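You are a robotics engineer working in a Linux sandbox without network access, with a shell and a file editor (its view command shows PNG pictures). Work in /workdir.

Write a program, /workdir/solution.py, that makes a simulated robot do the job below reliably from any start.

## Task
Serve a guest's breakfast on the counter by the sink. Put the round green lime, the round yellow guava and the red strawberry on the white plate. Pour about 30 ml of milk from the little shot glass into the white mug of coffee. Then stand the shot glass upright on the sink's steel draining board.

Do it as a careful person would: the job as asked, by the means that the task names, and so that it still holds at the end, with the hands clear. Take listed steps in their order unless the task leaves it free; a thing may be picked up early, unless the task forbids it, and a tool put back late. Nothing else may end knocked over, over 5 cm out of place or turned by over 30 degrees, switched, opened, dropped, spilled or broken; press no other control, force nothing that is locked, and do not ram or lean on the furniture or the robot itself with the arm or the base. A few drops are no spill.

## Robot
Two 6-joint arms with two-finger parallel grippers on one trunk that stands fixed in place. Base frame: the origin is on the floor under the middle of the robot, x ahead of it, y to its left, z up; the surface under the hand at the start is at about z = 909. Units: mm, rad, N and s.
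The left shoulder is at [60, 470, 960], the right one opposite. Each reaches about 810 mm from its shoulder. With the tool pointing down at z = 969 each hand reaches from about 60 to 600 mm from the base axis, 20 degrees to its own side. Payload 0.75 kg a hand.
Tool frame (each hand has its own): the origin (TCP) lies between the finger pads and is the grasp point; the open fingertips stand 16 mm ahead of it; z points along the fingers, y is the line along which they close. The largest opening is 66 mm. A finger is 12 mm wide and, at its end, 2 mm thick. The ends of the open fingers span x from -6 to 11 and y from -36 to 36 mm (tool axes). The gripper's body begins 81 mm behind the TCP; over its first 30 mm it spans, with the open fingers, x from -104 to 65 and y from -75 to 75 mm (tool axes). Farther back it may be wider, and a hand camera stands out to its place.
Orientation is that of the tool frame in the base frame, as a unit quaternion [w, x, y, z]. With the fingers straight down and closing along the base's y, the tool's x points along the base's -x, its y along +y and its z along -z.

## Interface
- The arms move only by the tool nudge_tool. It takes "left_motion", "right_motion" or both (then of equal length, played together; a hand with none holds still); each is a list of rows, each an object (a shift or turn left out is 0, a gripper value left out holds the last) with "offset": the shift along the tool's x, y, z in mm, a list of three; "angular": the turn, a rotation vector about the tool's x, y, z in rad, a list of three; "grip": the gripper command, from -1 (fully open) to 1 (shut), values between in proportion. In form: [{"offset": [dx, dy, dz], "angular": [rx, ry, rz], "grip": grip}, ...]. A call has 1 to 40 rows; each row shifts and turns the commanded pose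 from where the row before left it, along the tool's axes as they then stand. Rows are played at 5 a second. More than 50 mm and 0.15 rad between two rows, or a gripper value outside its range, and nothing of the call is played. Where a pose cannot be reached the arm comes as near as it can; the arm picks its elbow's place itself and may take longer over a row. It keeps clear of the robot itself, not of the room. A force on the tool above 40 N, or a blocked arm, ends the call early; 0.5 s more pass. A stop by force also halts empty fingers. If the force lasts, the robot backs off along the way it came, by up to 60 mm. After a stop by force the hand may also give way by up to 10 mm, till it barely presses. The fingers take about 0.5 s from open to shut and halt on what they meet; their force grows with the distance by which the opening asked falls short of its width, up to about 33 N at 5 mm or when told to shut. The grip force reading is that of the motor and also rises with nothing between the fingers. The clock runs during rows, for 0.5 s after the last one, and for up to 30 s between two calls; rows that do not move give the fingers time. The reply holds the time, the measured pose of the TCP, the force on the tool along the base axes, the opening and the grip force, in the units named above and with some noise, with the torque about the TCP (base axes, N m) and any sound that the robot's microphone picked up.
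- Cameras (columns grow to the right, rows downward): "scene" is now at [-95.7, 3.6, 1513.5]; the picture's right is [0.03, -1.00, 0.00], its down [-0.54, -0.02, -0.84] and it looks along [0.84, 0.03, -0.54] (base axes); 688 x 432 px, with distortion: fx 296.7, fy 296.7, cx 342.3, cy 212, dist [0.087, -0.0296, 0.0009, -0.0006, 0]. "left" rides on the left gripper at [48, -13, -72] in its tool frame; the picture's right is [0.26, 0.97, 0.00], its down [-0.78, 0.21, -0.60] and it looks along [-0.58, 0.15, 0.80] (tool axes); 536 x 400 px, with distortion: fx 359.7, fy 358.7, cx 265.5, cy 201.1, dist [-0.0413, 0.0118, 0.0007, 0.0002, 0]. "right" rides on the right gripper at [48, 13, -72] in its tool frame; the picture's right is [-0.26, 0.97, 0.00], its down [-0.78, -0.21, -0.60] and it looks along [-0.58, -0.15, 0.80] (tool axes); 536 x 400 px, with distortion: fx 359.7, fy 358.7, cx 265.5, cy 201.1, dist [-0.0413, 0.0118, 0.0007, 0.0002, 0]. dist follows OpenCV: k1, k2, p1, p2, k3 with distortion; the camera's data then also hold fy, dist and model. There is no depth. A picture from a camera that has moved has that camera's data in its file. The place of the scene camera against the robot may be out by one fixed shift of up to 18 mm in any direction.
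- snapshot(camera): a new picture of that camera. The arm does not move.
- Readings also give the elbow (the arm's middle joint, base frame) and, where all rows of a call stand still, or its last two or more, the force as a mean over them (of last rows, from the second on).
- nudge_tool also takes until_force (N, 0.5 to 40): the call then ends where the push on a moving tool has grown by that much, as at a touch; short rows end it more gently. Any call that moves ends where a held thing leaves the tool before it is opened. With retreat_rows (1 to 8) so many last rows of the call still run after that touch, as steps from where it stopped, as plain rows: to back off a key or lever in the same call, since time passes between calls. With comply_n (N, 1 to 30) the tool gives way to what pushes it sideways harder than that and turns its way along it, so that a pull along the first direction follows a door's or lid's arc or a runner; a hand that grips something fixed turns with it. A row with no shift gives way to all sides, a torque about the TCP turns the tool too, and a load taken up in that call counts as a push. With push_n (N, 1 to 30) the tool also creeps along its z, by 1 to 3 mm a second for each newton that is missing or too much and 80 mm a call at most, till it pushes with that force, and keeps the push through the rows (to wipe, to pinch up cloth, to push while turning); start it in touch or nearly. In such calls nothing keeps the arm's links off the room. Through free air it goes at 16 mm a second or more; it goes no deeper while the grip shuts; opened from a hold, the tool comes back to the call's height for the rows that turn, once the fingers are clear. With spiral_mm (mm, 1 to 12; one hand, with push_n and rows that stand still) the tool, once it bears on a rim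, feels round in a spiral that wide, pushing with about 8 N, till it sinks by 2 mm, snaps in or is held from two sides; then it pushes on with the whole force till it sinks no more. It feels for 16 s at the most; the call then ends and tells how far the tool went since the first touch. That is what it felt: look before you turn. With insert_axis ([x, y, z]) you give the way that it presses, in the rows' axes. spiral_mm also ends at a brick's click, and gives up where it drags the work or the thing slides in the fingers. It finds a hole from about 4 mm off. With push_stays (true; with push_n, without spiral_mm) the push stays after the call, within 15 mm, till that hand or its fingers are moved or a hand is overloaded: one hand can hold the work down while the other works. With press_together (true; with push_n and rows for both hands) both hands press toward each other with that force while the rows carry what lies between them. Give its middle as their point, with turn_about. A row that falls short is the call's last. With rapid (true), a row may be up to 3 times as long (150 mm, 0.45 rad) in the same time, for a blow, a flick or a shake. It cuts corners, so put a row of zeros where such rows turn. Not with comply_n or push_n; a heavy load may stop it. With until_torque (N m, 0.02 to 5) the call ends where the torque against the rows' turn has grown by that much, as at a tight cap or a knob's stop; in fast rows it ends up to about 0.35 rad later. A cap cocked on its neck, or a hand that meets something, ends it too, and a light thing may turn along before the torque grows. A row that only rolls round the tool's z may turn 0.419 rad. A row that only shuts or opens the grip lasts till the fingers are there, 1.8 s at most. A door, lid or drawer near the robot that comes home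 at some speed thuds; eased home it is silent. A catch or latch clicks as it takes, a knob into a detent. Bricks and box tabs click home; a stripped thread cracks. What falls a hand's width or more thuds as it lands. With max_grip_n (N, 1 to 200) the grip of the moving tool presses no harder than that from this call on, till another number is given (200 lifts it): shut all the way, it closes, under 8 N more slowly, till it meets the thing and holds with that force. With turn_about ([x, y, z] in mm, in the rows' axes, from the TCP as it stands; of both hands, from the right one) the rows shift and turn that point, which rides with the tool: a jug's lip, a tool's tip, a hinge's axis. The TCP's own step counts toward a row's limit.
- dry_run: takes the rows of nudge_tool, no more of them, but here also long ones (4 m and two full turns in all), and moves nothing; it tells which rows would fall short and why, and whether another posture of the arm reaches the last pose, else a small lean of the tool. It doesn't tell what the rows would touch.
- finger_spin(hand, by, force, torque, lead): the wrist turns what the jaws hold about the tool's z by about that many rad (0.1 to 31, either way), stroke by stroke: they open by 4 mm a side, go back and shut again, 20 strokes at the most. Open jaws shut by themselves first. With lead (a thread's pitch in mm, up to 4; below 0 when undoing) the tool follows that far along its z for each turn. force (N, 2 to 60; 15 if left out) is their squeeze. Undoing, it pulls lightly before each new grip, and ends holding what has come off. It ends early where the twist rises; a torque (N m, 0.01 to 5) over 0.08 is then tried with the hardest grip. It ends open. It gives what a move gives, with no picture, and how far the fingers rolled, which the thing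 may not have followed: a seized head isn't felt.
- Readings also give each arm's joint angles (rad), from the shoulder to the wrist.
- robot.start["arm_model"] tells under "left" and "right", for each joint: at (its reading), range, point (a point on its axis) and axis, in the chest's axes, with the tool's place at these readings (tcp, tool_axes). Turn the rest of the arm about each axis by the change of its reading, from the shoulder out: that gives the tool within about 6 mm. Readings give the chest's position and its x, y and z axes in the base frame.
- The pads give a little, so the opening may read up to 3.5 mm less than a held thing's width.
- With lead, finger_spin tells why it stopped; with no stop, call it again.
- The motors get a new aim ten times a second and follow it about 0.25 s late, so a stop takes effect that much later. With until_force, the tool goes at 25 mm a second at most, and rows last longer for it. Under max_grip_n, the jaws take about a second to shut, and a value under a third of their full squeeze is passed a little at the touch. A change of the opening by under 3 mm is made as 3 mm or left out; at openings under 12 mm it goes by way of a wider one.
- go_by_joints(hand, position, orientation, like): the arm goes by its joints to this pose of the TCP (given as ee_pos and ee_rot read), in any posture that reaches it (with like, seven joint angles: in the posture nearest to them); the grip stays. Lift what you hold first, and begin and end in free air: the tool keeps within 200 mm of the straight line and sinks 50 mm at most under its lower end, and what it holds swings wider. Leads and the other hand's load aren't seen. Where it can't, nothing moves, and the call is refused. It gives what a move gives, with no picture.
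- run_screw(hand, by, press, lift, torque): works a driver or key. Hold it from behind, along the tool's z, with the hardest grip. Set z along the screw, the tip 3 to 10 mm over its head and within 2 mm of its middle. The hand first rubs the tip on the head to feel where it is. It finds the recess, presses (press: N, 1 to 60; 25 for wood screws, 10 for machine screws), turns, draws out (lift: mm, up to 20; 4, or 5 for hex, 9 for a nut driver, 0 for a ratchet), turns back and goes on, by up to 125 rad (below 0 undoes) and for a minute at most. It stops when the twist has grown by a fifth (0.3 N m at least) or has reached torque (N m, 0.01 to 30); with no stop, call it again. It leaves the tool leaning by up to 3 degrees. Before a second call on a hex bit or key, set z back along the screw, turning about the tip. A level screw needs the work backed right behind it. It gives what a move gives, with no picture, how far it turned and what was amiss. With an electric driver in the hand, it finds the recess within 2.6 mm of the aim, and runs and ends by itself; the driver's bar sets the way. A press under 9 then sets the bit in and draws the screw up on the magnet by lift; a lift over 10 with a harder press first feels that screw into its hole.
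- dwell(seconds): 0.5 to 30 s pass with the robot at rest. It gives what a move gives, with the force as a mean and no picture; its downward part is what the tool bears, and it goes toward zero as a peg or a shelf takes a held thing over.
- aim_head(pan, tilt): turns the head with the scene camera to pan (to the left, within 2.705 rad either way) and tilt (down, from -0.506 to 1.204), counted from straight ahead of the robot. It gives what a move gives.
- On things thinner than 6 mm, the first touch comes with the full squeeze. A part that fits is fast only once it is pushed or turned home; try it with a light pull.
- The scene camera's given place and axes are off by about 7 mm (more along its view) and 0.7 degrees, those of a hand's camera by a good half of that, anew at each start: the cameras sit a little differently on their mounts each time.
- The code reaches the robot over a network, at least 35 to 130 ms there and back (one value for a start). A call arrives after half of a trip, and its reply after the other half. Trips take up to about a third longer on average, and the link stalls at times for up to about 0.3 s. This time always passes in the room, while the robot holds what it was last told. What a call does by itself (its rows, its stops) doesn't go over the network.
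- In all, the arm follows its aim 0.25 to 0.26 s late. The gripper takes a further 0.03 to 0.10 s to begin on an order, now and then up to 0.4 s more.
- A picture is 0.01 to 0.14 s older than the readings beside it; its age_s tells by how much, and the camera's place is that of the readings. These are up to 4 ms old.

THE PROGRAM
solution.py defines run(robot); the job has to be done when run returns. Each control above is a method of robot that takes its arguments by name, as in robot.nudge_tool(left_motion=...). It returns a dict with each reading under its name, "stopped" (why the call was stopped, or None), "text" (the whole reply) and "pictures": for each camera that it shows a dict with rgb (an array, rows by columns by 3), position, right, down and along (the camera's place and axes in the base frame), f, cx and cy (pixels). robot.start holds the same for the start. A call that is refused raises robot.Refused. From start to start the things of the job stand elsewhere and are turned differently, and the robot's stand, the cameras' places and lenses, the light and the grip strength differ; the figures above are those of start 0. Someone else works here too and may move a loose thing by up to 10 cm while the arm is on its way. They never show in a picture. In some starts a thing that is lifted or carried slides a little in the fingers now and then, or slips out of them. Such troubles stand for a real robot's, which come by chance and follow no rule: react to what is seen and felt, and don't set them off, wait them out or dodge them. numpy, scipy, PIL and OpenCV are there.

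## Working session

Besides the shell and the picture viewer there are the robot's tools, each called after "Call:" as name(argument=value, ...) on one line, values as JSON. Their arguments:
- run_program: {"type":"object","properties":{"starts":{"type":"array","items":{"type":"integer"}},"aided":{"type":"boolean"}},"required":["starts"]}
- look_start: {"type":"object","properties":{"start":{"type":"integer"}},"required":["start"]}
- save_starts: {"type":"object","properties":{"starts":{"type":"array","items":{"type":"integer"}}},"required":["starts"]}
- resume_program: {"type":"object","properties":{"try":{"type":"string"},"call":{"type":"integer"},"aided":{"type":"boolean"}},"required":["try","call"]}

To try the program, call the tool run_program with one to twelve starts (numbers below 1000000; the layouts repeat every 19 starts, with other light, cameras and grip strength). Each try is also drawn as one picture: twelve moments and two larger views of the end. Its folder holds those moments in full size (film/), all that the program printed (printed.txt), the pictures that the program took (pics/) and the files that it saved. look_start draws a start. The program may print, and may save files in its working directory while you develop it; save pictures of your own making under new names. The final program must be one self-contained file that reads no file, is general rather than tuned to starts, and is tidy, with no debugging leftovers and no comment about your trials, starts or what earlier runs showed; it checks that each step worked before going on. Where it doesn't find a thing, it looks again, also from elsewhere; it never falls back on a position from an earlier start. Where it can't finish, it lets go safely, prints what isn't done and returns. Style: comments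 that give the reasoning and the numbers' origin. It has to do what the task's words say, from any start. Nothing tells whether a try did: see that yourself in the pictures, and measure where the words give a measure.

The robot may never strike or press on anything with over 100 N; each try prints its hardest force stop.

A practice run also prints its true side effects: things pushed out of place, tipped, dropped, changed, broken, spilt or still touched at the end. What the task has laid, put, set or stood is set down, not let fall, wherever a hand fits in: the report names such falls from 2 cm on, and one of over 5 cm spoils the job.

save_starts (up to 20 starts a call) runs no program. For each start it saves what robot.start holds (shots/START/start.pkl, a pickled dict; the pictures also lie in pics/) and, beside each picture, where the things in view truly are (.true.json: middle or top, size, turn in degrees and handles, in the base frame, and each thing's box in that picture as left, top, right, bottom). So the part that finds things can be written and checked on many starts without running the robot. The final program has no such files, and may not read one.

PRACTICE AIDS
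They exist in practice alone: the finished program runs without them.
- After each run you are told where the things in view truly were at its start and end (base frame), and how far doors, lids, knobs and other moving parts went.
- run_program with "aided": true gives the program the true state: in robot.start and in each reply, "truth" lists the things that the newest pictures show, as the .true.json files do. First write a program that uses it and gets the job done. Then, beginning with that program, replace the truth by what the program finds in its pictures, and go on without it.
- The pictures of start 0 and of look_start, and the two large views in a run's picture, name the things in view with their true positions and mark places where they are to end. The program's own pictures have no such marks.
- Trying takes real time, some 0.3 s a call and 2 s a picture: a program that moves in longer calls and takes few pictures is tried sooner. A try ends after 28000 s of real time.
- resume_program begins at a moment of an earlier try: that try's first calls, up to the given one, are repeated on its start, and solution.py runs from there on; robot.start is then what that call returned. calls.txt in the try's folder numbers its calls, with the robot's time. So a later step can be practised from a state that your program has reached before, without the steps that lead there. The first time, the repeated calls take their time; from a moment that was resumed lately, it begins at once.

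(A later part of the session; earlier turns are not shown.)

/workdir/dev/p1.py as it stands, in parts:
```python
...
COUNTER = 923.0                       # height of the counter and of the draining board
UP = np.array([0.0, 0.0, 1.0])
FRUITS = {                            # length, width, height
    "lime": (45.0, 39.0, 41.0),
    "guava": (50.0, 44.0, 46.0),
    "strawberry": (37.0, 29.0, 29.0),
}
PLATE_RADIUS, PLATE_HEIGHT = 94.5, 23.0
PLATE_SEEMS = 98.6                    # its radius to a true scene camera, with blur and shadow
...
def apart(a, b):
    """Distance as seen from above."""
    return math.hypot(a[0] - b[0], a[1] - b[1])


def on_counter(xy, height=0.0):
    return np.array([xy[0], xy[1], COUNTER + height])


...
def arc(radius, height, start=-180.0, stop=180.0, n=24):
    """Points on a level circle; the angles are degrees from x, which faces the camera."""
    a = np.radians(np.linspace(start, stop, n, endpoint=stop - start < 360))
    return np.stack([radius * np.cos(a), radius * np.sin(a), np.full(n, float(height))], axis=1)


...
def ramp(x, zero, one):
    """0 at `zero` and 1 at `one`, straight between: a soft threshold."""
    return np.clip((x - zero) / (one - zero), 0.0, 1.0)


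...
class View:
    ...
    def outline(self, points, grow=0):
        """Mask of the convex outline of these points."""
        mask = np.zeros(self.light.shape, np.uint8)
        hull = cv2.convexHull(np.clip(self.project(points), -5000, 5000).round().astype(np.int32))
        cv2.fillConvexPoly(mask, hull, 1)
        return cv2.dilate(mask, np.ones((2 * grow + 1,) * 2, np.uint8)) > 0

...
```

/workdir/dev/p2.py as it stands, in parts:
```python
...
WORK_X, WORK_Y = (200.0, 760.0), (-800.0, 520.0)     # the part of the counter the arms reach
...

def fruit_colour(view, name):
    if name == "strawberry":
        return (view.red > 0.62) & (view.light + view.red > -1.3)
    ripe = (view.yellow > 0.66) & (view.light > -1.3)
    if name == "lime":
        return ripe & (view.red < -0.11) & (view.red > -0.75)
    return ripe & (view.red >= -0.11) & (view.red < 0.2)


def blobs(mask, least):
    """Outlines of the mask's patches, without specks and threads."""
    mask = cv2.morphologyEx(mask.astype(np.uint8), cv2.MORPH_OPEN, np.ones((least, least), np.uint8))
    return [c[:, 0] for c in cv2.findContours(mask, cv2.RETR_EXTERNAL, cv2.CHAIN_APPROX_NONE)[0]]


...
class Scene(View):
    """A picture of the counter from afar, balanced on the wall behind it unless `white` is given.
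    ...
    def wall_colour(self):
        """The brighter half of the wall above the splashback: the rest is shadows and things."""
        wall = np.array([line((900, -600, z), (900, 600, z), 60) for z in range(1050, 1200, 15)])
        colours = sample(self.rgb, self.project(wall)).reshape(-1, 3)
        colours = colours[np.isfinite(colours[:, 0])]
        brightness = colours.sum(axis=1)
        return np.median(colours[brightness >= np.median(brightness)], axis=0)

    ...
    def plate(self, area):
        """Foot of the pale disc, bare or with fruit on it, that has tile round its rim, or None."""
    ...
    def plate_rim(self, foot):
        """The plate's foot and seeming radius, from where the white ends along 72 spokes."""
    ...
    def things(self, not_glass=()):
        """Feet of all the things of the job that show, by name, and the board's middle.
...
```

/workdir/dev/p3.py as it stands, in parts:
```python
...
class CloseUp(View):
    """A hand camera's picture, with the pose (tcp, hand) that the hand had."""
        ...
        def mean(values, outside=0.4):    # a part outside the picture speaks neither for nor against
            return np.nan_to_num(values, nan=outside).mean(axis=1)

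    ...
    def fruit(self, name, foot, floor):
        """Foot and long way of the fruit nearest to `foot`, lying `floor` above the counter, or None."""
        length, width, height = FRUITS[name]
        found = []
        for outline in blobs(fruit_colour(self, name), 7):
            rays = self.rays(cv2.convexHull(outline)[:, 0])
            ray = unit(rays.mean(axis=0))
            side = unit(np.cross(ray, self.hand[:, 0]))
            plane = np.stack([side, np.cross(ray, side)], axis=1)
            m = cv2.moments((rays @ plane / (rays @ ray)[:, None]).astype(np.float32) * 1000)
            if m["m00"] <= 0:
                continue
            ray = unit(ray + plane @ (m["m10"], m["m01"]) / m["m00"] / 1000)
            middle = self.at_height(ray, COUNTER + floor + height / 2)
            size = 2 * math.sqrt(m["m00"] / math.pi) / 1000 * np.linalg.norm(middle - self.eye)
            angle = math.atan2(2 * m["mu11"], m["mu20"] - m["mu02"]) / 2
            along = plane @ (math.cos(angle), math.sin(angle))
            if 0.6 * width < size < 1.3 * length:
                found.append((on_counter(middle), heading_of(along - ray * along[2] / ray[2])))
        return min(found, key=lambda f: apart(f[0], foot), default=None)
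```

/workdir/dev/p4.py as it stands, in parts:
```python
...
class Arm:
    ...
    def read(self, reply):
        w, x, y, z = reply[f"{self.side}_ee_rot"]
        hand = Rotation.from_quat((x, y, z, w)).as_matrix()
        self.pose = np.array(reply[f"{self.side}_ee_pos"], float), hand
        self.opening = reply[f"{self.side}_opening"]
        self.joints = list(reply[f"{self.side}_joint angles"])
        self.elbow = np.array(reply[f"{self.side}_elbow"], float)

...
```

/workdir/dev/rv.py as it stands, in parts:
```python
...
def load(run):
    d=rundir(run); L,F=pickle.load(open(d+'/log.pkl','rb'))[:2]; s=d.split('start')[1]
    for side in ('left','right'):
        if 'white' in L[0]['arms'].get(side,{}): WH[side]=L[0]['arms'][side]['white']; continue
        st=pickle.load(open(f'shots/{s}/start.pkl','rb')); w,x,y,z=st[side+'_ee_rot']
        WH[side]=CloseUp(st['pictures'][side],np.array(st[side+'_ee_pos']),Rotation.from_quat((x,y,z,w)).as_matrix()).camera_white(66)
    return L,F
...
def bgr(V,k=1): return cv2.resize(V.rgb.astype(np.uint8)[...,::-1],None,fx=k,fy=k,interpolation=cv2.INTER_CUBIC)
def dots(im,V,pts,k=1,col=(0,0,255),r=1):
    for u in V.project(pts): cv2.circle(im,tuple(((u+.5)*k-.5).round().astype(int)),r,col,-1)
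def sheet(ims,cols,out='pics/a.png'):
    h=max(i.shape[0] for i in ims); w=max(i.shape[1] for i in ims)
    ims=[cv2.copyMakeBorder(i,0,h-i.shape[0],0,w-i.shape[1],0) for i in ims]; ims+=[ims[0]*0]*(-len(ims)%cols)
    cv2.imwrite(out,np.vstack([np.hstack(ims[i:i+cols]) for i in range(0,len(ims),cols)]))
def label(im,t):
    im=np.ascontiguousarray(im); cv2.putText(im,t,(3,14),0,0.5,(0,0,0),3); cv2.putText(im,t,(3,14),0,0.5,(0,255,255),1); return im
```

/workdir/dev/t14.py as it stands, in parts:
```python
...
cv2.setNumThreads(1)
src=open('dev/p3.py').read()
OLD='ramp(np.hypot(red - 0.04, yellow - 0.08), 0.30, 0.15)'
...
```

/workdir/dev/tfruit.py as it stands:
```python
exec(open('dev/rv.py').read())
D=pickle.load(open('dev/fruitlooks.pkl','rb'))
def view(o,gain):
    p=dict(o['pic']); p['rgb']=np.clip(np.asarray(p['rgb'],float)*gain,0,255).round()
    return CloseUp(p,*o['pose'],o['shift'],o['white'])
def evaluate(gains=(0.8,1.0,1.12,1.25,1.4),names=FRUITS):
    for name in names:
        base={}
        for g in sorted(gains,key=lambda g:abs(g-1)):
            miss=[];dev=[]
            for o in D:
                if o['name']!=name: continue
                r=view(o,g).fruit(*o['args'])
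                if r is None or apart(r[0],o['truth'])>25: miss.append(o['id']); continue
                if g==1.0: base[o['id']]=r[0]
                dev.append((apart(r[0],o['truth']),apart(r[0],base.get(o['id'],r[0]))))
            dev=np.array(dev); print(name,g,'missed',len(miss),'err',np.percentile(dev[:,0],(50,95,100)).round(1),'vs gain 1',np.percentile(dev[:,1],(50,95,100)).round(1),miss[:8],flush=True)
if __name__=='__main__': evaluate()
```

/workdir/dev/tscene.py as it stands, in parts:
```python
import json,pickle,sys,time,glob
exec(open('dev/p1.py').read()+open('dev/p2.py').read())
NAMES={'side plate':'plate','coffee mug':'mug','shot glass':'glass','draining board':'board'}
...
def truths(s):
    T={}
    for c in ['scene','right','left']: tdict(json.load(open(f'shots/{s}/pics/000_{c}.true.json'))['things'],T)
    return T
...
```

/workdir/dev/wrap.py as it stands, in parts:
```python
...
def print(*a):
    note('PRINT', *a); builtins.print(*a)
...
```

View /workdir/pics/a.png

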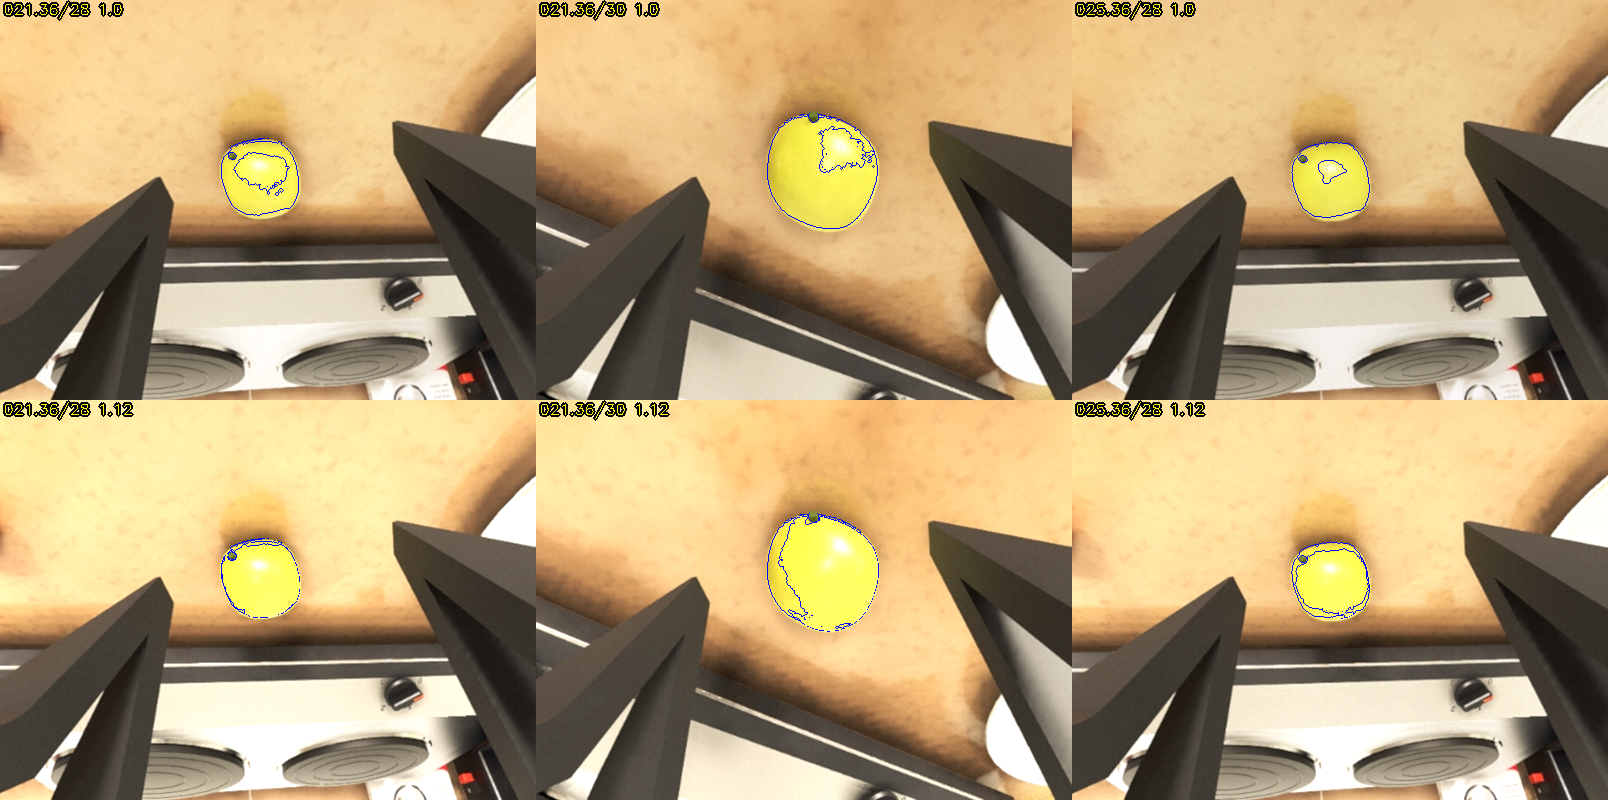

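```bash
cd /workdir && cat > dev/hues.py <<'E'
exec(open('dev/tfruit.py').read().split("if __name__")[0])
import collections
S=collections.defaultdict(list)
for o in D:
    if o['name']=='strawberry': continue
    V=view(o,1.0); r=V.fruit(*o['args'])
    if r is None: continue
    mid=on_counter(r[0],o['args'][2]+FRUITS[o['name']][2]/2)
    m=V.outline(mid+13*np.vstack([arc(1,0,n=8),UP,-UP]))&(V.yellow>0.5)&(V.rgb.max(axis=2)<250)
    if m.sum()<200: continue
    S[o['id'].split('/')[0].split('.')[1],o['name']].append(np.r_[np.percentile(V.red[m],(5,50,95)),np.percentile(V.yellow[m],50),np.log(o['white'][0]/225),np.log(o['white'][2]/225)])
for s in sorted({k[0] for k in S},key=int):
    print(s,*[f"{n} {np.median(S[s,n],axis=0)[:4].round(2)}" for n in ('lime','guava') if S[s,n]],np.median(S[s,'lime'] or S[s,'guava'],axis=0)[4:].round(2))
print('scene')
R=[]
for d in sorted(glob.glob('shots/*/start.pkl')):
    s=d.split('/')[1]; st=pickle.load(open(d,'rb')); V=Scene(st['pictures']['scene']); row=[]
    for n in ('lime','guava'):
        f=V.fruit(n)
        if f is None: row+=[np.nan]*4; print(s,n,'none'); continue
        m=V.outline(f+12*np.vstack([arc(1,0,n=8),UP,-UP]))
        row+=[np.median(V.red[m]),np.median(V.yellow[m]),np.median(V.rgb[m][:,1]),np.median(V.rgb[m][:,0])]
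    R.append(row)
print(np.nanpercentile(R,(0,5,50,95,100),axis=0).round(2))
E
python3 dev/hues.py
```

```text
1 lime [-0.38 -0.33 -0.13  1.1 ] guava [0.02 0.03 0.05 0.93] [-0.02 -0.03]
5 lime [-0.36 -0.31 -0.17  1.08] guava [-0.    0.01  0.01  0.85] [-0.    0.03]
6 lime [-0.36 -0.32 -0.24  1.21] guava [0.05 0.07 0.09 0.96] [-0.02  0.03]
7 lime [-0.34 -0.29 -0.17  1.18] guava [0.01 0.02 0.04 0.93] [ 0.01 -0.05]
8 lime [-0.4  -0.35 -0.28  1.09] guava [0.02 0.03 0.04 0.91] [-0.01  0.02]
24 lime [-0.38 -0.3  -0.12  1.14] guava [-0.01 -0.    0.01  0.95] [ 0.04 -0.05]
29 lime [-0.44 -0.4  -0.34  1.07] guava [-0.11 -0.09 -0.07  0.89] [ 0.11 -0.09]
30 lime [-0.4  -0.37 -0.27  1.16] guava [0.04 0.07 0.08 0.97] [ 0.02 -0.06]
31 lime [-0.39 -0.31 -0.23  1.16] guava [-0.01  0.    0.01  0.97] [ 0.04 -0.04]
32 lime [-0.44 -0.38 -0.3   1.23] guava [-0.03 -0.02 -0.02  0.84] [ 0.06 -0.03]
33 lime [-0.39 -0.35 -0.26  1.14] guava [-0.03 -0.02 -0.02  0.8 ] [ 0.02 -0.04]
34 lime [-0.35 -0.27 -0.15  1.14] guava [-0.04 -0.03 -0.02  0.81] [ 0.02 -0.04]
35 lime [-0.44 -0.37 -0.23  1.1 ] guava [-0.05 -0.05 -0.04  0.91] [ 0.04 -0.04]
36 lime [-0.42 -0.36 -0.26  1.1 ] guava [-0.1  -0.09 -0.08  0.94] [ 0.12 -0.13]
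37 lime [-0.37 -0.32 -0.25  1.12] guava [-0.01 -0.01 -0.    0.72] [-0.01 -0.08]
38 lime [-0.38 -0.29 -0.16  1.18] guava [-0.03 -0.01  0.03  1.  ] [ 0.05 -0.04]
39 lime [-0.37 -0.31 -0.16  1.16] guava [0.01 0.02 0.05 1.  ] [-0.02  0.01]
40 lime [-0.38 -0.33 -0.25  1.08] guava [0.   0.02 0.04 0.98] [-0.   -0.05]
41 lime [-0.39 -0.34 -0.26  1.17] guava [0.01 0.02 0.03 1.  ] [ 0.03 -0.  ]
42 lime [-0.35 -0.3  -0.16  1.18] guava [0.   0.02 0.03 0.95] [-0.02 -0.02]
43 lime [-0.43 -0.39 -0.24  1.08] guava [-0.06 -0.04 -0.03  0.93] [ 0.11 -0.11]
44 lime [-0.38 -0.32 -0.26  1.17] guava [0.   0.02 0.04 0.93] [0.02 0.04]
45 lime [-0.35 -0.29 -0.24  1.2 ] guava [0.04 0.04 0.06 0.99] [-0.05  0.06]
46 lime [-0.37 -0.32 -0.24  1.15] guava [-0.05 -0.04 -0.01  0.88] [ 0.06 -0.07]
47 lime [-0.38 -0.3  -0.15  1.12] guava [-0.02 -0.01  0.01  0.79] [ 0.06 -0.04]
48 lime [-0.42 -0.38 -0.27  1.17] guava [-0.08 -0.07 -0.05  0.83] [ 0.08 -0.15]
49 lime [-0.38 -0.33 -0.18  1.16] guava [0.02 0.06 0.08 0.97] [-0.02  0.03]
50 lime [-0.4  -0.32 -0.23  1.21] guava [-0.04 -0.03 -0.02  0.87] [0.04 0.  ]
51 lime [-0.41 -0.39 -0.3   1.22] guava [-0.09 -0.08 -0.07  0.92] [ 0.1 -0.1]
52 lime [-0.42 -0.36 -0.23  1.2 ] guava [-0.03 -0.02 -0.01  0.83] [ 0.03 -0.05]
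53 lime [-0.37 -0.31 -0.2   1.17] guava [-0.    0.02  0.04  0.98] [ 0.06 -0.04]
55 lime [-0.41 -0.36 -0.27  1.15] guava [-0.05 -0.03 -0.02  0.91] [ 0.1  -0.07]
59 lime [-0.35 -0.31 -0.24  1.1 ] guava [0.01 0.02 0.03 0.9 ] [-0.05  0.03]
71 lime [-0.38 -0.35 -0.27  1.2 ] [-0.05 -0.02]
72 lime [-0.39 -0.32 -0.24  1.12] guava [0.   0.03 0.07 1.07] [ 0.02 -0.04]
73 lime [-0.43 -0.38 -0.25  1.14] guava [-0.06 -0.05 -0.05  0.89] [-0.   -0.01]
scene
[[-4.2000e-01  9.2000e-01  9.9000e+01  6.6000e+01  0.0000e+00  7.6000e-01
   1.3500e+02  1.4700e+02]
 [-4.0000e-01  9.8000e-01  1.1355e+02  7.9400e+01  1.0000e-02  8.6000e-01
   1.5570e+02  1.6200e+02]
 [-3.4000e-01  1.0700e+00  1.5000e+02  1.0475e+02  4.0000e-02  9.6000e-01
   1.9050e+02  1.9725e+02]
 [-2.5000e-01  1.1700e+00  1.9322e+02  1.4815e+02  6.0000e-02  1.0100e+00
   2.2815e+02  2.3472e+02]
 [-2.0000e-01  1.2500e+00  2.1100e+02  1.6900e+02  7.0000e-02  1.0600e+00
   2.3800e+02  2.4300e+02]]
```

```bash
cd /workdir && cat > dev/tfruit3.py <<'E'
exec(open('dev/rv.py').read())
D=pickle.load(open('dev/fruitlooks.pkl','rb'))
old_colour=fruit_colour
def make(lime,guava,low=0.38):
    def f(view,name,*a):
        full_red,full_green=np.moveaxis(view.rgb[...,:2]>250,-1,0)
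        ripe=(view.yellow>np.where(full_green,low,0.66))&(view.light>-1.3)
        green=(view.red<(lime if name=='lime' else guava))&~full_red
        return ripe&green&(view.red>-0.75) if name=='lime' else ripe&~green&(view.red<0.2)
    return f
RULES={'old':old_colour,'.16':make(-.16,-.16),'.11/.18':make(-.11,-.18),'.13/.2':make(-.13,-.2)}
name=sys.argv[1]
CASES={'as is':(1,1,1),'x1.12':(1.12,)*3,'x1.25':(1.25,)*3,'x1.4':(1.4,)*3,'r-6%':(.94,1,1),'r+6%':(1.06,1,1),'b+10%':(1,1,1.1)}
base={}
for case,g in CASES.items():
    res={k:([],[]) for k in RULES}
    for o in D:
        if o['name']!=name: continue
        p=dict(o['pic']); p['rgb']=np.clip(np.asarray(p['rgb'],float)*g,0,255).round()
        V=CloseUp(p,*o['pose'],o['shift'],o['white'])
        for k,f in RULES.items():
            fruit_colour=f; r=V.fruit(*o['args'])
            if r is None or apart(r[0],o['truth'])>25: res[k][0].append(o['id']); continue
            if case=='as is': base.setdefault(o['id'],r[0])
            res[k][1].append((apart(r[0],o['truth']),apart(r[0],base.get(o['id'],r[0]))))
    for k,(miss,dev) in res.items():
        dev=np.array(dev); print(name,case,k,'missed',len(miss),'err',np.percentile(dev[:,0],(50,95,100)).round(1),'vs base',np.percentile(dev[:,1],(50,95,100)).round(1),miss[:3],flush=True)
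E
(OMP_NUM_THREADS=1 python3 dev/tfruit3.py lime > /tmp/a40.txt & OMP_NUM_THREADS=1 python3 dev/tfruit3.py guava > /tmp/a33.txt; wait); cat /tmp/a40.txt /tmp/a33.txt
```

```text
lime as is old missed 1 err [ 3.9 10.  20.2] vs base [0. 0. 0.] ['021.24/62']
lime as is .16 missed 1 err [ 4.1 10.2 20.1] vs base [0.1 1.3 2.8] ['021.24/62']
lime as is .11/.18 missed 1 err [ 3.9 10.  20.2] vs base [0.  0.  1.5] ['021.24/62']
lime as is .13/.2 missed 1 err [ 3.9 10.1 20.1] vs base [0.1 0.4 2.4] ['021.24/62']
lime x1.12 old missed 1 err [ 3.9 10.  20.2] vs base [0.1 0.9 5.8] ['021.24/62']
lime x1.12 .16 missed 2 err [ 4.1 10.4 20.1] vs base [0.2 1.9 7.9] ['021.24/62', '043.71/5']
lime x1.12 .11/.18 missed 1 err [ 3.9 10.  20.2] vs base [0.1 0.9 6. ] ['021.24/62']
lime x1.12 .13/.2 missed 1 err [ 4.  10.5 20.1] vs base [ 0.1  1.4 10.5] ['021.24/62']
lime x1.25 old missed 3 err [ 4.1 10.6 20.2] vs base [0.2 3.2 8.7] ['021.24/62', '043.71/5', '043.71/14']
lime x1.25 .16 missed 4 err [ 4.4 10.9 21.5] vs base [0.4 4.5 7.6] ['021.24/62', '043.71/5', '043.71/7']
lime x1.25 .11/.18 missed 2 err [ 4.1 10.5 20.2] vs base [ 0.2  3.2 12.3] ['021.24/62', '043.71/5']
lime x1.25 .13/.2 missed 3 err [ 4.3 10.7 20.3] vs base [ 0.3  3.6 11.2] ['021.24/62', '043.71/5', '043.71/14']
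lime x1.4 old missed 5 err [ 4.6 12.5 22.9] vs base [1.  7.  9.4] ['021.24/62', '043.71/5', '043.71/7']
lime x1.4 .16 missed 9 err [ 4.8 14.4 23. ] vs base [ 1.9  8.5 16.3] ['021.24/62', '025.44/8', '032.44/8']
lime x1.4 .11/.18 missed 5 err [ 4.6 12.7 22.8] vs base [ 1.2  7.3 11.2] ['021.24/62', '043.71/5', '043.71/7']
lime x1.4 .13/.2 missed 5 err [ 4.6 13.7 23.3] vs base [ 1.6  8.5 13.8] ['021.24/62', '043.71/5', '043.71/7']
lime r-6% old missed 1 err [ 3.9  9.6 20.3] vs base [0.1 0.3 3.7] ['021.24/62']
lime r-6% .16 missed 1 err [ 3.9 10.  20.2] vs base [0.  0.2 1.5] ['021.24/62']
lime r-6% .11/.18 missed 1 err [ 3.9  9.6 20.3] vs base [0.1 0.4 3.8] ['021.24/62']
lime r-6% .13/.2 missed 1 err [ 3.9  9.7 20.3] vs base [0.1 0.3 1.7] ['021.24/62']
lime r+6% old missed 1 err [ 4.1 10.2 20.1] vs base [0.2 1.4 3. ] ['021.24/62']
lime r+6% .16 missed 1 err [ 4.2 11.  21.1] vs base [ 0.4  2.9 10. ] ['021.24/62']
lime r+6% .11/.18 missed 1 err [ 4.1 10.2 20.1] vs base [0.2 1.4 3. ] ['021.24/62']
lime r+6% .13/.2 missed 1 err [ 4.2 10.4 20.1] vs base [0.2 1.9 3.5] ['021.24/62']
lime b+10% old missed 1 err [ 3.9 10.  20.2] vs base [0.2 1.  2. ] ['021.24/62']
lime b+10% .16 missed 1 err [ 4.  10.  20.1] vs base [0.2 1.1 2.7] ['021.24/62']
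lime b+10% .11/.18 missed 1 err [ 3.9 10.  20.2] vs base [0.2 1.  2. ] ['021.24/62']
lime b+10% .13/.2 missed 1 err [ 3.9 10.  20.2] vs base [0.2 1.  2.2] ['021.24/62']
guava as is old missed 2 err [ 3.1  8.1 16. ] vs base [0. 0. 0.] ['043.71/31', '043.71/41']
guava as is .16 missed 0 err [ 3.   7.7 16. ] vs base [ 0.   2.2 12.9] []
guava as is .11/.18 missed 0 err [ 3.   7.7 16. ] vs base [ 0.   2.2 12.9] []
guava as is .13/.2 missed 0 err [ 3.1  7.8 16. ] vs base [ 0.   2.2 12.9] []
guava x1.12 old missed 18 err [ 3.7  8.4 15.9] vs base [ 0.1  5.1 11.4] ['012.30/27', '021.36/28', '021.36/30']
guava x1.12 .16 missed 0 err [ 2.8  7.1 16.2] vs base [ 0.3  3.  11.7] []
guava x1.12 .11/.18 missed 0 err [ 2.8  7.1 16.2] vs base [ 0.3  3.3 11.7] []
guava x1.12 .13/.2 missed 0 err [ 2.8  7.1 16.2] vs base [ 0.3  3.3 11.7] []
guava x1.25 old missed 42 err [ 3.6  9.8 16. ] vs base [ 0.3  6.4 13. ] ['012.30/27', '021.33/30', '021.36/28']
guava x1.25 .16 missed 1 err [ 2.8  8.1 16.3] vs base [ 0.4  2.6 10.4] ['043.71/41']
guava x1.25 .11/.18 missed 1 err [ 2.8  8.1 16.3] vs base [ 0.4  2.6 10.4] ['043.71/41']
guava x1.25 .13/.2 missed 1 err [ 2.8  8.1 16.3] vs base [ 0.4  2.6 10.5] ['043.71/41']
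guava x1.4 old missed 73 err [ 4.2 11.4 14.6] vs base [ 1.4 10.4 13.8] ['012.29/26', '012.30/27', '012.31/29']
guava x1.4 .16 missed 2 err [ 3.   8.4 16.2] vs base [ 0.4  1.8 11.3] ['043.71/31', '043.71/41']
guava x1.4 .11/.18 missed 2 err [ 3.1  8.4 16.2] vs base [ 0.4  1.8 11.3] ['043.71/31', '043.71/41']
guava x1.4 .13/.2 missed 2 err [ 3.1  8.5 16.2] vs base [ 0.4  1.8 11.3] ['043.71/31', '043.71/41']
guava r-6% old missed 28 err [ 3.6 11.6 16.9] vs base [ 0.1  6.9 16.7] ['012.29/26', '012.29/28', '021.36/28']
guava r-6% .16 missed 0 err [ 3.1  8.1 16. ] vs base [ 0.1  3.4 11.9] []
guava r-6% .11/.18 missed 0 err [ 3.1  8.  16. ] vs base [ 0.1  2.2 11.9] []
guava r-6% .13/.2 missed 0 err [ 3.   7.8 16. ] vs base [ 0.1  2.2 12.9] []
guava r+6% old missed 2 err [ 3.   8.1 16.1] vs base [0.1 0.4 1. ] ['043.71/31', '043.71/41']
guava r+6% .16 missed 0 err [ 3.   7.7 16.1] vs base [ 0.2  2.2 12.9] []
guava r+6% .11/.18 missed 0 err [ 3.   7.7 16.1] vs base [ 0.2  2.2 13.1] []
guava r+6% .13/.2 missed 0 err [ 3.   7.7 16.1] vs base [ 0.2  2.2 13.6] []
guava b+10% old missed 10 err [ 3.1  8.3 15.7] vs base [ 0.3  2.1 11.1] ['012.30/27', '040.37/26', '043.71/31']
guava b+10% .16 missed 1 err [ 3.   8.  15.7] vs base [ 0.4  3.3 14. ] ['040.37/26']
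guava b+10% .11/.18 missed 1 err [ 3.   8.  15.7] vs base [ 0.4  3.3 14. ] ['040.37/26']
guava b+10% .13/.2 missed 1 err [ 3.   8.  15.7] vs base [ 0.4  3.3 14. ] ['040.37/26']
```

```bash
cd /workdir && cat > dev/v37.py <<'E'
exec(open('dev/tfruit3.py').read().split("name=sys.argv")[0])
rows=[]
for o in D:
    if o['name']!='guava': continue
    V=CloseUp(o['pic'],*o['pose'],o['shift'],o['white']); R=[]
    for k in ('old','.11/.18'):
        fruit_colour=RULES[k]; R.append(V.fruit(*o['args']))
    if R[0] is not None: rows.append((apart(R[0][0],R[1][0]),o,apart(R[0][0],o['truth']),apart(R[1][0],o['truth'])))
rows.sort(key=lambda r:-r[0]); pick=[r for r in rows[:4]]+[r for r in rows if r[1]['id']=='040.37/26']+sorted(rows,key=lambda r:-r[3])[:4]
ims=[]
for d,o,e0,e1 in pick:
    V=CloseUp(o['pic'],*o['pose'],o['shift'],o['white']); im=bgr(V)
    for k,c in (('.11/.18',(255,0,0)),('old',(0,0,255))):
        cv2.drawContours(im,[b[:,None] for b in blobs(RULES[k](V,'guava'),7)],-1,c,1)
    ims.append(label(im,'%s old %.1f new %.1f'%(o['id'],e0,e1)))
sheet(ims,3)
E
python3 dev/v37.py
```

```text
(no output)
```

View /workdir/pics/a.png

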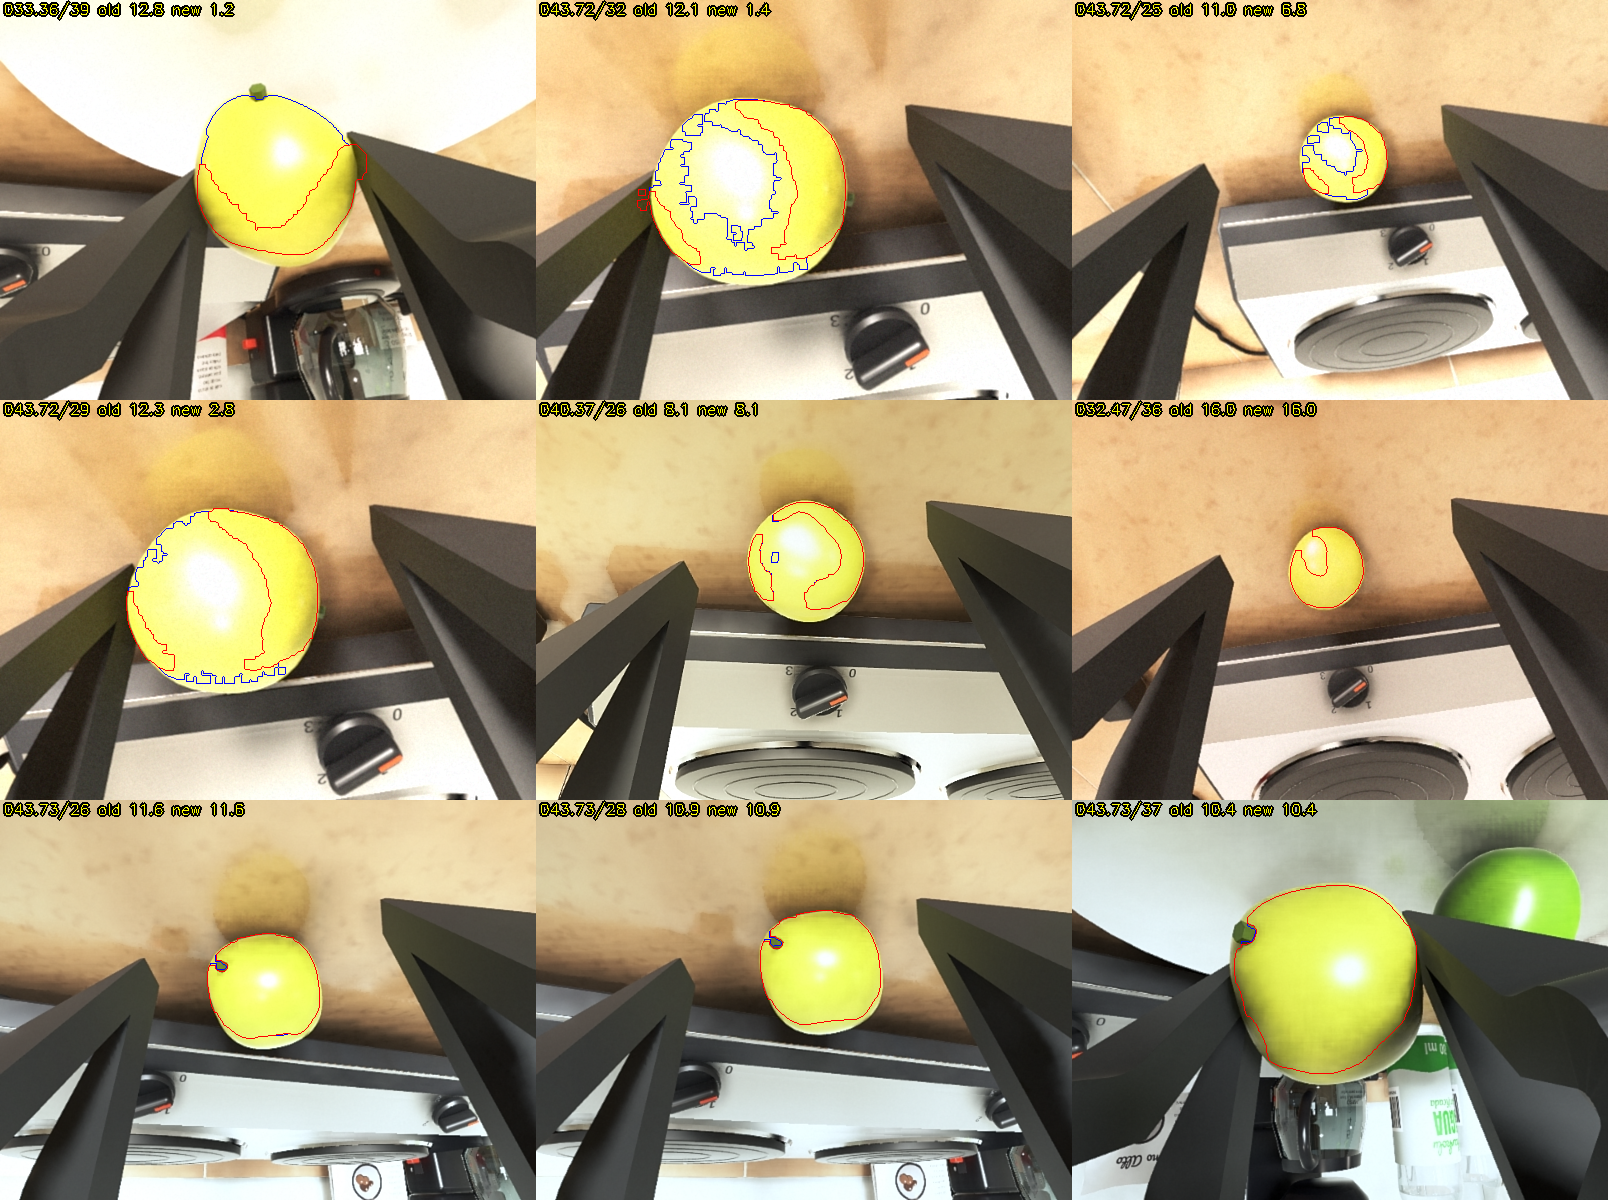

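```bash
cd /workdir && grep -n "def ramp" -A4 dev/p1.py; python3 - <<'E'
s=open('dev/tfruit3.py').read()
s=s.replace("def make(lime,guava,low=0.38):","def make(lime,guava,a=250,b=251,low=0.38):").replace("np.where(full_green,low,0.66)","0.66-(0.66-low)*ramp(view.rgb[...,1],a,b)")
s=s.replace("""RULES={'old':old_colour,'.16':make(-.16,-.16),'.11/.18':make(-.11,-.18),'.13/.2':make(-.13,-.2)}""","""RULES={'250':make(-.11,-.18),'225-250':make(-.11,-.18,225,250),'210-245':make(-.11,-.18,210,245),'195-245':make(-.11,-.18,195,245)}""")
s=s.replace("'r-6%':(.94,1,1),'r+6%':(1.06,1,1),","'r-6%':(.94,1,1),").replace("print(name,case,k,'missed',len(miss),'err',np.percentile(dev[:,0],(50,95,100)).round(1)","print(name,case,k,'missed',len(miss),'mean %.2f'%dev[:,0].mean(),'err',np.percentile(dev[:,0],(50,95,100)).round(1)")
open('dev/tfruit4.py','w').write(s)
E
(OMP_NUM_THREADS=1 python3 dev/tfruit4.py lime > /tmp/a40.txt & OMP_NUM_THREADS=1 python3 dev/tfruit4.py guava > /tmp/a33.txt; wait); grep "as is\|1.25" /tmp/a40.txt; cat /tmp/a33.txt
```

```text
100:def ramp(x, zero, one):
101-    """0 at `zero` and 1 at `one`, straight between: a soft threshold."""
102-    return np.clip((x - zero) / (one - zero), 0.0, 1.0)
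103-
104-Traceback (most recent call last):
  File "/workdir/dev/tfruit4.py", line 22, in <module>
    fruit_colour=f; r=V.fruit(*o['args'])
                      ~~~~~~~^^^^^^^^^^^^
  File "<string>", line 177, in fruit
  File "/workdir/dev/tfruit4.py", line 7, in f
    ripe=(view.yellow>0.66-(0.66-low)*ramp(view.rgb[...,1],a,b))&(view.light>-1.3)
                                      ~~~~^^^^^^^^^^^^^^^^^^^^^
  File "<string>", line 102, in ramp
ValueError: operands could not be broadcast together with shapes (400,536) (0,) 
Traceback (most recent call last):
  File "/workdir/dev/tfruit4.py", line 22, in <module>
    fruit_colour=f; r=V.fruit(*o['args'])
                      ~~~~~~~^^^^^^^^^^^^
  File "<string>", line 177, in fruit
  File "/workdir/dev/tfruit4.py", line 7, in f
    ripe=(view.yellow>0.66-(0.66-low)*ramp(view.rgb[...,1],a,b))&(view.light>-1.3)
                                      ~~~~^^^^^^^^^^^^^^^^^^^^^
  File "<string>", line 102, in ramp
ValueError: operands could not be broadcast together with shapes (400,536) (0,) 
```

```bash
cd /workdir && sed -i 's/def f(view,name,\*a)/def f(view,name,*_)/' dev/tfruit4.py
(OMP_NUM_THREADS=1 python3 dev/tfruit4.py lime > /tmp/a40.txt & OMP_NUM_THREADS=1 python3 dev/tfruit4.py guava > /tmp/a33.txt; wait); grep "as is\|1.25" /tmp/a40.txt; cat /tmp/a33.txt
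```

```text
lime as is 250 missed 1 mean 4.46 err [ 3.9 10.  20.2] vs base [0. 0. 0.] ['021.24/62']
lime as is 225-250 missed 1 mean 4.46 err [ 3.9 10.  20.2] vs base [0.  0.1 0.3] ['021.24/62']
lime as is 210-245 missed 1 mean 4.46 err [ 3.9 10.  20.2] vs base [0.  0.2 0.4] ['021.24/62']
lime as is 195-245 missed 1 mean 4.46 err [ 3.9 10.  20.2] vs base [0.  0.2 0.5] ['021.24/62']
lime x1.25 250 missed 2 mean 4.90 err [ 4.1 10.5 20.2] vs base [ 0.3  3.2 12.1] ['021.24/62', '043.71/5']
lime x1.25 225-250 missed 2 mean 4.91 err [ 4.1 10.5 20.1] vs base [ 0.3  3.4 12.1] ['021.24/62', '043.71/5']
lime x1.25 210-245 missed 2 mean 4.94 err [ 4.1 10.5 20.1] vs base [ 0.3  3.4 12.1] ['021.24/62', '043.71/5']
lime x1.25 195-245 missed 2 mean 4.95 err [ 4.2 10.5 20.1] vs base [ 0.4  3.4 12.1] ['021.24/62', '043.71/5']
guava as is 250 missed 0 mean 3.56 err [ 3.   7.7 16. ] vs base [0. 0. 0.] []
guava as is 225-250 missed 0 mean 3.50 err [ 2.9  7.6 16.2] vs base [0.1 0.9 7. ] []
guava as is 210-245 missed 0 mean 3.49 err [ 2.8  7.6 16.3] vs base [0.2 1.2 7.2] []
guava as is 195-245 missed 0 mean 3.46 err [ 2.8  7.4 16.3] vs base [0.3 1.4 7.1] []
guava x1.12 250 missed 0 mean 3.49 err [ 2.8  7.1 16.2] vs base [0.2 1.6 7.1] []
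guava x1.12 225-250 missed 0 mean 3.44 err [ 2.8  7.1 16.3] vs base [0.3 1.6 7. ] []
guava x1.12 210-245 missed 0 mean 3.43 err [ 2.8  7.2 16.3] vs base [0.4 1.8 7. ] []
guava x1.12 195-245 missed 0 mean 3.43 err [ 2.8  7.4 16.3] vs base [0.4 1.9 7. ] []
guava x1.25 250 missed 1 mean 3.50 err [ 2.8  8.1 16.3] vs base [0.4 2.  8.8] ['043.71/41']
guava x1.25 225-250 missed 1 mean 3.51 err [ 2.9  8.1 16.4] vs base [0.5 2.3 8.8] ['043.71/41']
guava x1.25 210-245 missed 1 mean 3.52 err [ 2.9  8.1 16.4] vs base [0.5 2.2 8.8] ['043.71/41']
guava x1.25 195-245 missed 1 mean 3.52 err [ 2.9  8.  16.4] vs base [0.5 2.4 8.9] ['043.71/41']
guava x1.4 250 missed 2 mean 3.82 err [ 3.1  8.4 16.2] vs base [ 0.4  3.9 13.8] ['043.71/31', '043.71/41']
guava x1.4 225-250 missed 2 mean 3.83 err [ 3.1  8.5 16.2] vs base [ 0.4  3.9 13.9] ['043.71/31', '043.71/41']
guava x1.4 210-245 missed 2 mean 3.83 err [ 3.3  8.5 16.3] vs base [ 0.5  3.9 13.9] ['043.71/31', '043.71/41']
guava x1.4 195-245 missed 2 mean 3.83 err [ 3.3  8.4 16.3] vs base [ 0.5  4.  13.9] ['043.71/31', '043.71/41']
guava r-6% 250 missed 0 mean 3.58 err [ 3.1  8.  16. ] vs base [ 0.1  0.3 10.1] []
guava r-6% 225-250 missed 0 mean 3.51 err [ 3.   7.9 16.2] vs base [0.1 0.9 8.8] []
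guava r-6% 210-245 missed 0 mean 3.50 err [ 2.9  8.1 16.3] vs base [0.2 1.2 9.4] []
guava r-6% 195-245 missed 0 mean 3.47 err [ 2.9  8.1 16.3] vs base [0.3 1.4 9.6] []
guava b+10% 250 missed 1 mean 3.71 err [ 3.   8.  15.7] vs base [ 0.3  1.6 11.1] ['040.37/26']
guava b+10% 225-250 missed 0 mean 3.57 err [ 3.   7.6 16.3] vs base [0.3 1.6 6.5] []
guava b+10% 210-245 missed 0 mean 3.56 err [ 2.9  8.  16.4] vs base [0.4 1.5 7.8] []
guava b+10% 195-245 missed 0 mean 3.52 err [ 2.9  8.  16.4] vs base [0.4 1.4 6.9] []
```

```bash
cd /workdir && mkdir -p dev_old8 && cp dev/p?.py dev_old8/ && python3 - <<'E'
s=open('dev/p2.py').read()
old=s[s.index('def fruit_colour'):s.index('def blobs')]
new='''def fruit_colour(view, name, guava_from=-0.11):
    """The pixels that have this fruit's colour. Those with less red than `guava_from` are too green."""
    if name == "strawberry":
        return (view.red > 0.62) & (view.light + view.red > -1.3)
    # Glare pales the glossy guava to a yellow of 0.4, while tile that is as bright stays under 0.33.
    ripe = (view.yellow > 0.66 - 0.28 * ramp(view.rgb[..., 1], 210, 245)) & (view.light > -1.3)
    burnt_out = view.rgb[..., 0] > 250                   # there is more red than the picture can show
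    if name == "lime":
        return ripe & (view.red < -0.11) & (view.red > -0.75) & ~burnt_out
    return ripe & ((view.red >= guava_from) | burnt_out) & (view.red < 0.2)


'''
open('dev/p2.py','w').write(s.replace(old,new))
s=open('dev/p3.py').read()
s=s.replace('''        for outline in blobs(fruit_colour(self, name), 7):
''','''        # The fingers give the white only to about 0.1; the place tells the guava from the lime here.
        for outline in blobs(fruit_colour(self, name, guava_from=-0.18), 7):
''')
open('dev/p3.py','w').write(s)
E
awk 'length>106' dev/p?.py
cat > dev/tgain.py <<'E'
exec(open('dev/tscene.py').read().split("if __name__")[0])
import os
if os.environ.get('OLD'): exec(open('dev_old8/p2.py').read())
G={'0.75':(.75,)*3,'1':(1,1,1),'1.12':(1.12,)*3,'1.25':(1.25,)*3}
shots=sorted(int(d.split('/')[1]) for d in glob.glob('shots/*/start.pkl'))
for case in sys.argv[1:]:
  g=G[case]; bad=[]
  for s in shots:
    d=pickle.load(open(f'shots/{s}/start.pkl','rb')); T=truths(s); p=dict(d['pictures']['scene'])
    p['rgb']=np.clip(np.asarray(p['rgb'],float)*g,0,255).round()
    S=Scene(p); pl=S.plate((WORK_X,WORK_Y))
    if pl is None: bad.append((s,'plate0')); continue
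    sh=(S.eye[2]-COUNTER-PLATE_HEIGHT)*(1-PLATE_SEEMS/S.plate_rim(pl)[1]); F=Scene(p,np.clip(sh,-35,35)*np.array([.8,0,-1])).things()
    E={k:(v-T[k])[:2] for k,v in F.items() if k in T}; m=np.median(list(E.values()),0)
    for k in ('plate','mug','glass','board',*FRUITS):
        if k not in T: continue
        if k not in F: bad.append((s,k,'none'))
        elif np.linalg.norm(E[k]-m)>25: bad.append((s,k,int(np.linalg.norm(E[k]-m))))
  print(case,len(shots),bad,flush=True)
E
(OMP_NUM_THREADS=1 timeout 560 python3 dev/tgain.py 1 0.75 > /tmp/a40.txt & OMP_NUM_THREADS=1 timeout 560 python3 dev/tgain.py 1.12 1.25 > /tmp/a33.txt; wait); cat /tmp/a40.txt /tmp/a33.txt
```

```text
1 78 [(146, 'board', 32)]
0.75 78 []
1.12 78 [(15, 'plate0')]
1.25 78 [(15, 'plate0'), (131, 'board', 56)]
```

```bash
cd /workdir && cat > dev/v15.py <<'E'
exec(open('dev/rv.py').read())
_b=best_on_grid; V=[]
def best_on_grid(*a):
    r=_b(*a); V.append(r); return r
shots=sorted(int(d.split('/')[1]) for d in glob.glob('shots/*/start.pkl')); R=[]
for s in shots:
    d=pickle.load(open(f'shots/{s}/start.pkl','rb')); row=[s]
    for g in (1,1.12,1.25):
        p=dict(d['pictures']['scene']); p['rgb']=np.clip(np.asarray(p['rgb'],float)*g,0,255).round(); S=Scene(p); S.plate((WORK_X,WORK_Y)); row.append(V[-1][1])
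        if g==1: w=S.wall_colour()
    R.append(row+list(w))
R=np.array(R); np.set_printoptions(suppress=True); print(R[np.argsort(R[:,1])[:8]].round(2)); print(np.percentile(R[:,4:],(0,50,100),axis=0))
d=pickle.load(open('shots/15/start.pkl','rb')); S=Scene(d['pictures']['scene']); im=bgr(S,2); T=truths(15)
dots(im,S,on_counter(T['plate'],PLATE_HEIGHT-3)+arc(PLATE_RADIUS+9,0,n=32),2); cv2.imwrite('pics/a.png',im)
E
python3 dev/v15.py
```

```text
[[  7.     0.61   0.58   0.57 238.64 242.58 242.62]
 [146.     0.73   0.77   0.74 237.1  233.41 221.27]
 [149.     0.76   0.75   0.74 232.23 233.94 228.71]
 [131.     0.77   0.77   0.77 227.93 220.77 212.  ]
 [121.     0.81   0.82   0.81 250.28 248.57 247.25]
 [ 13.     0.81   0.81   0.81 215.13 216.6  208.39]
 [169.     0.81   0.81   0.77 205.33 208.93 207.91]
 [127.     0.82   0.82   0.8  213.82 216.94 215.32]]
[[183.49121094 178.76757812 166.41113281]
 [230.02587891 230.18212891 226.52294922]
 [254.96875    254.96337891 254.85058594]]
```

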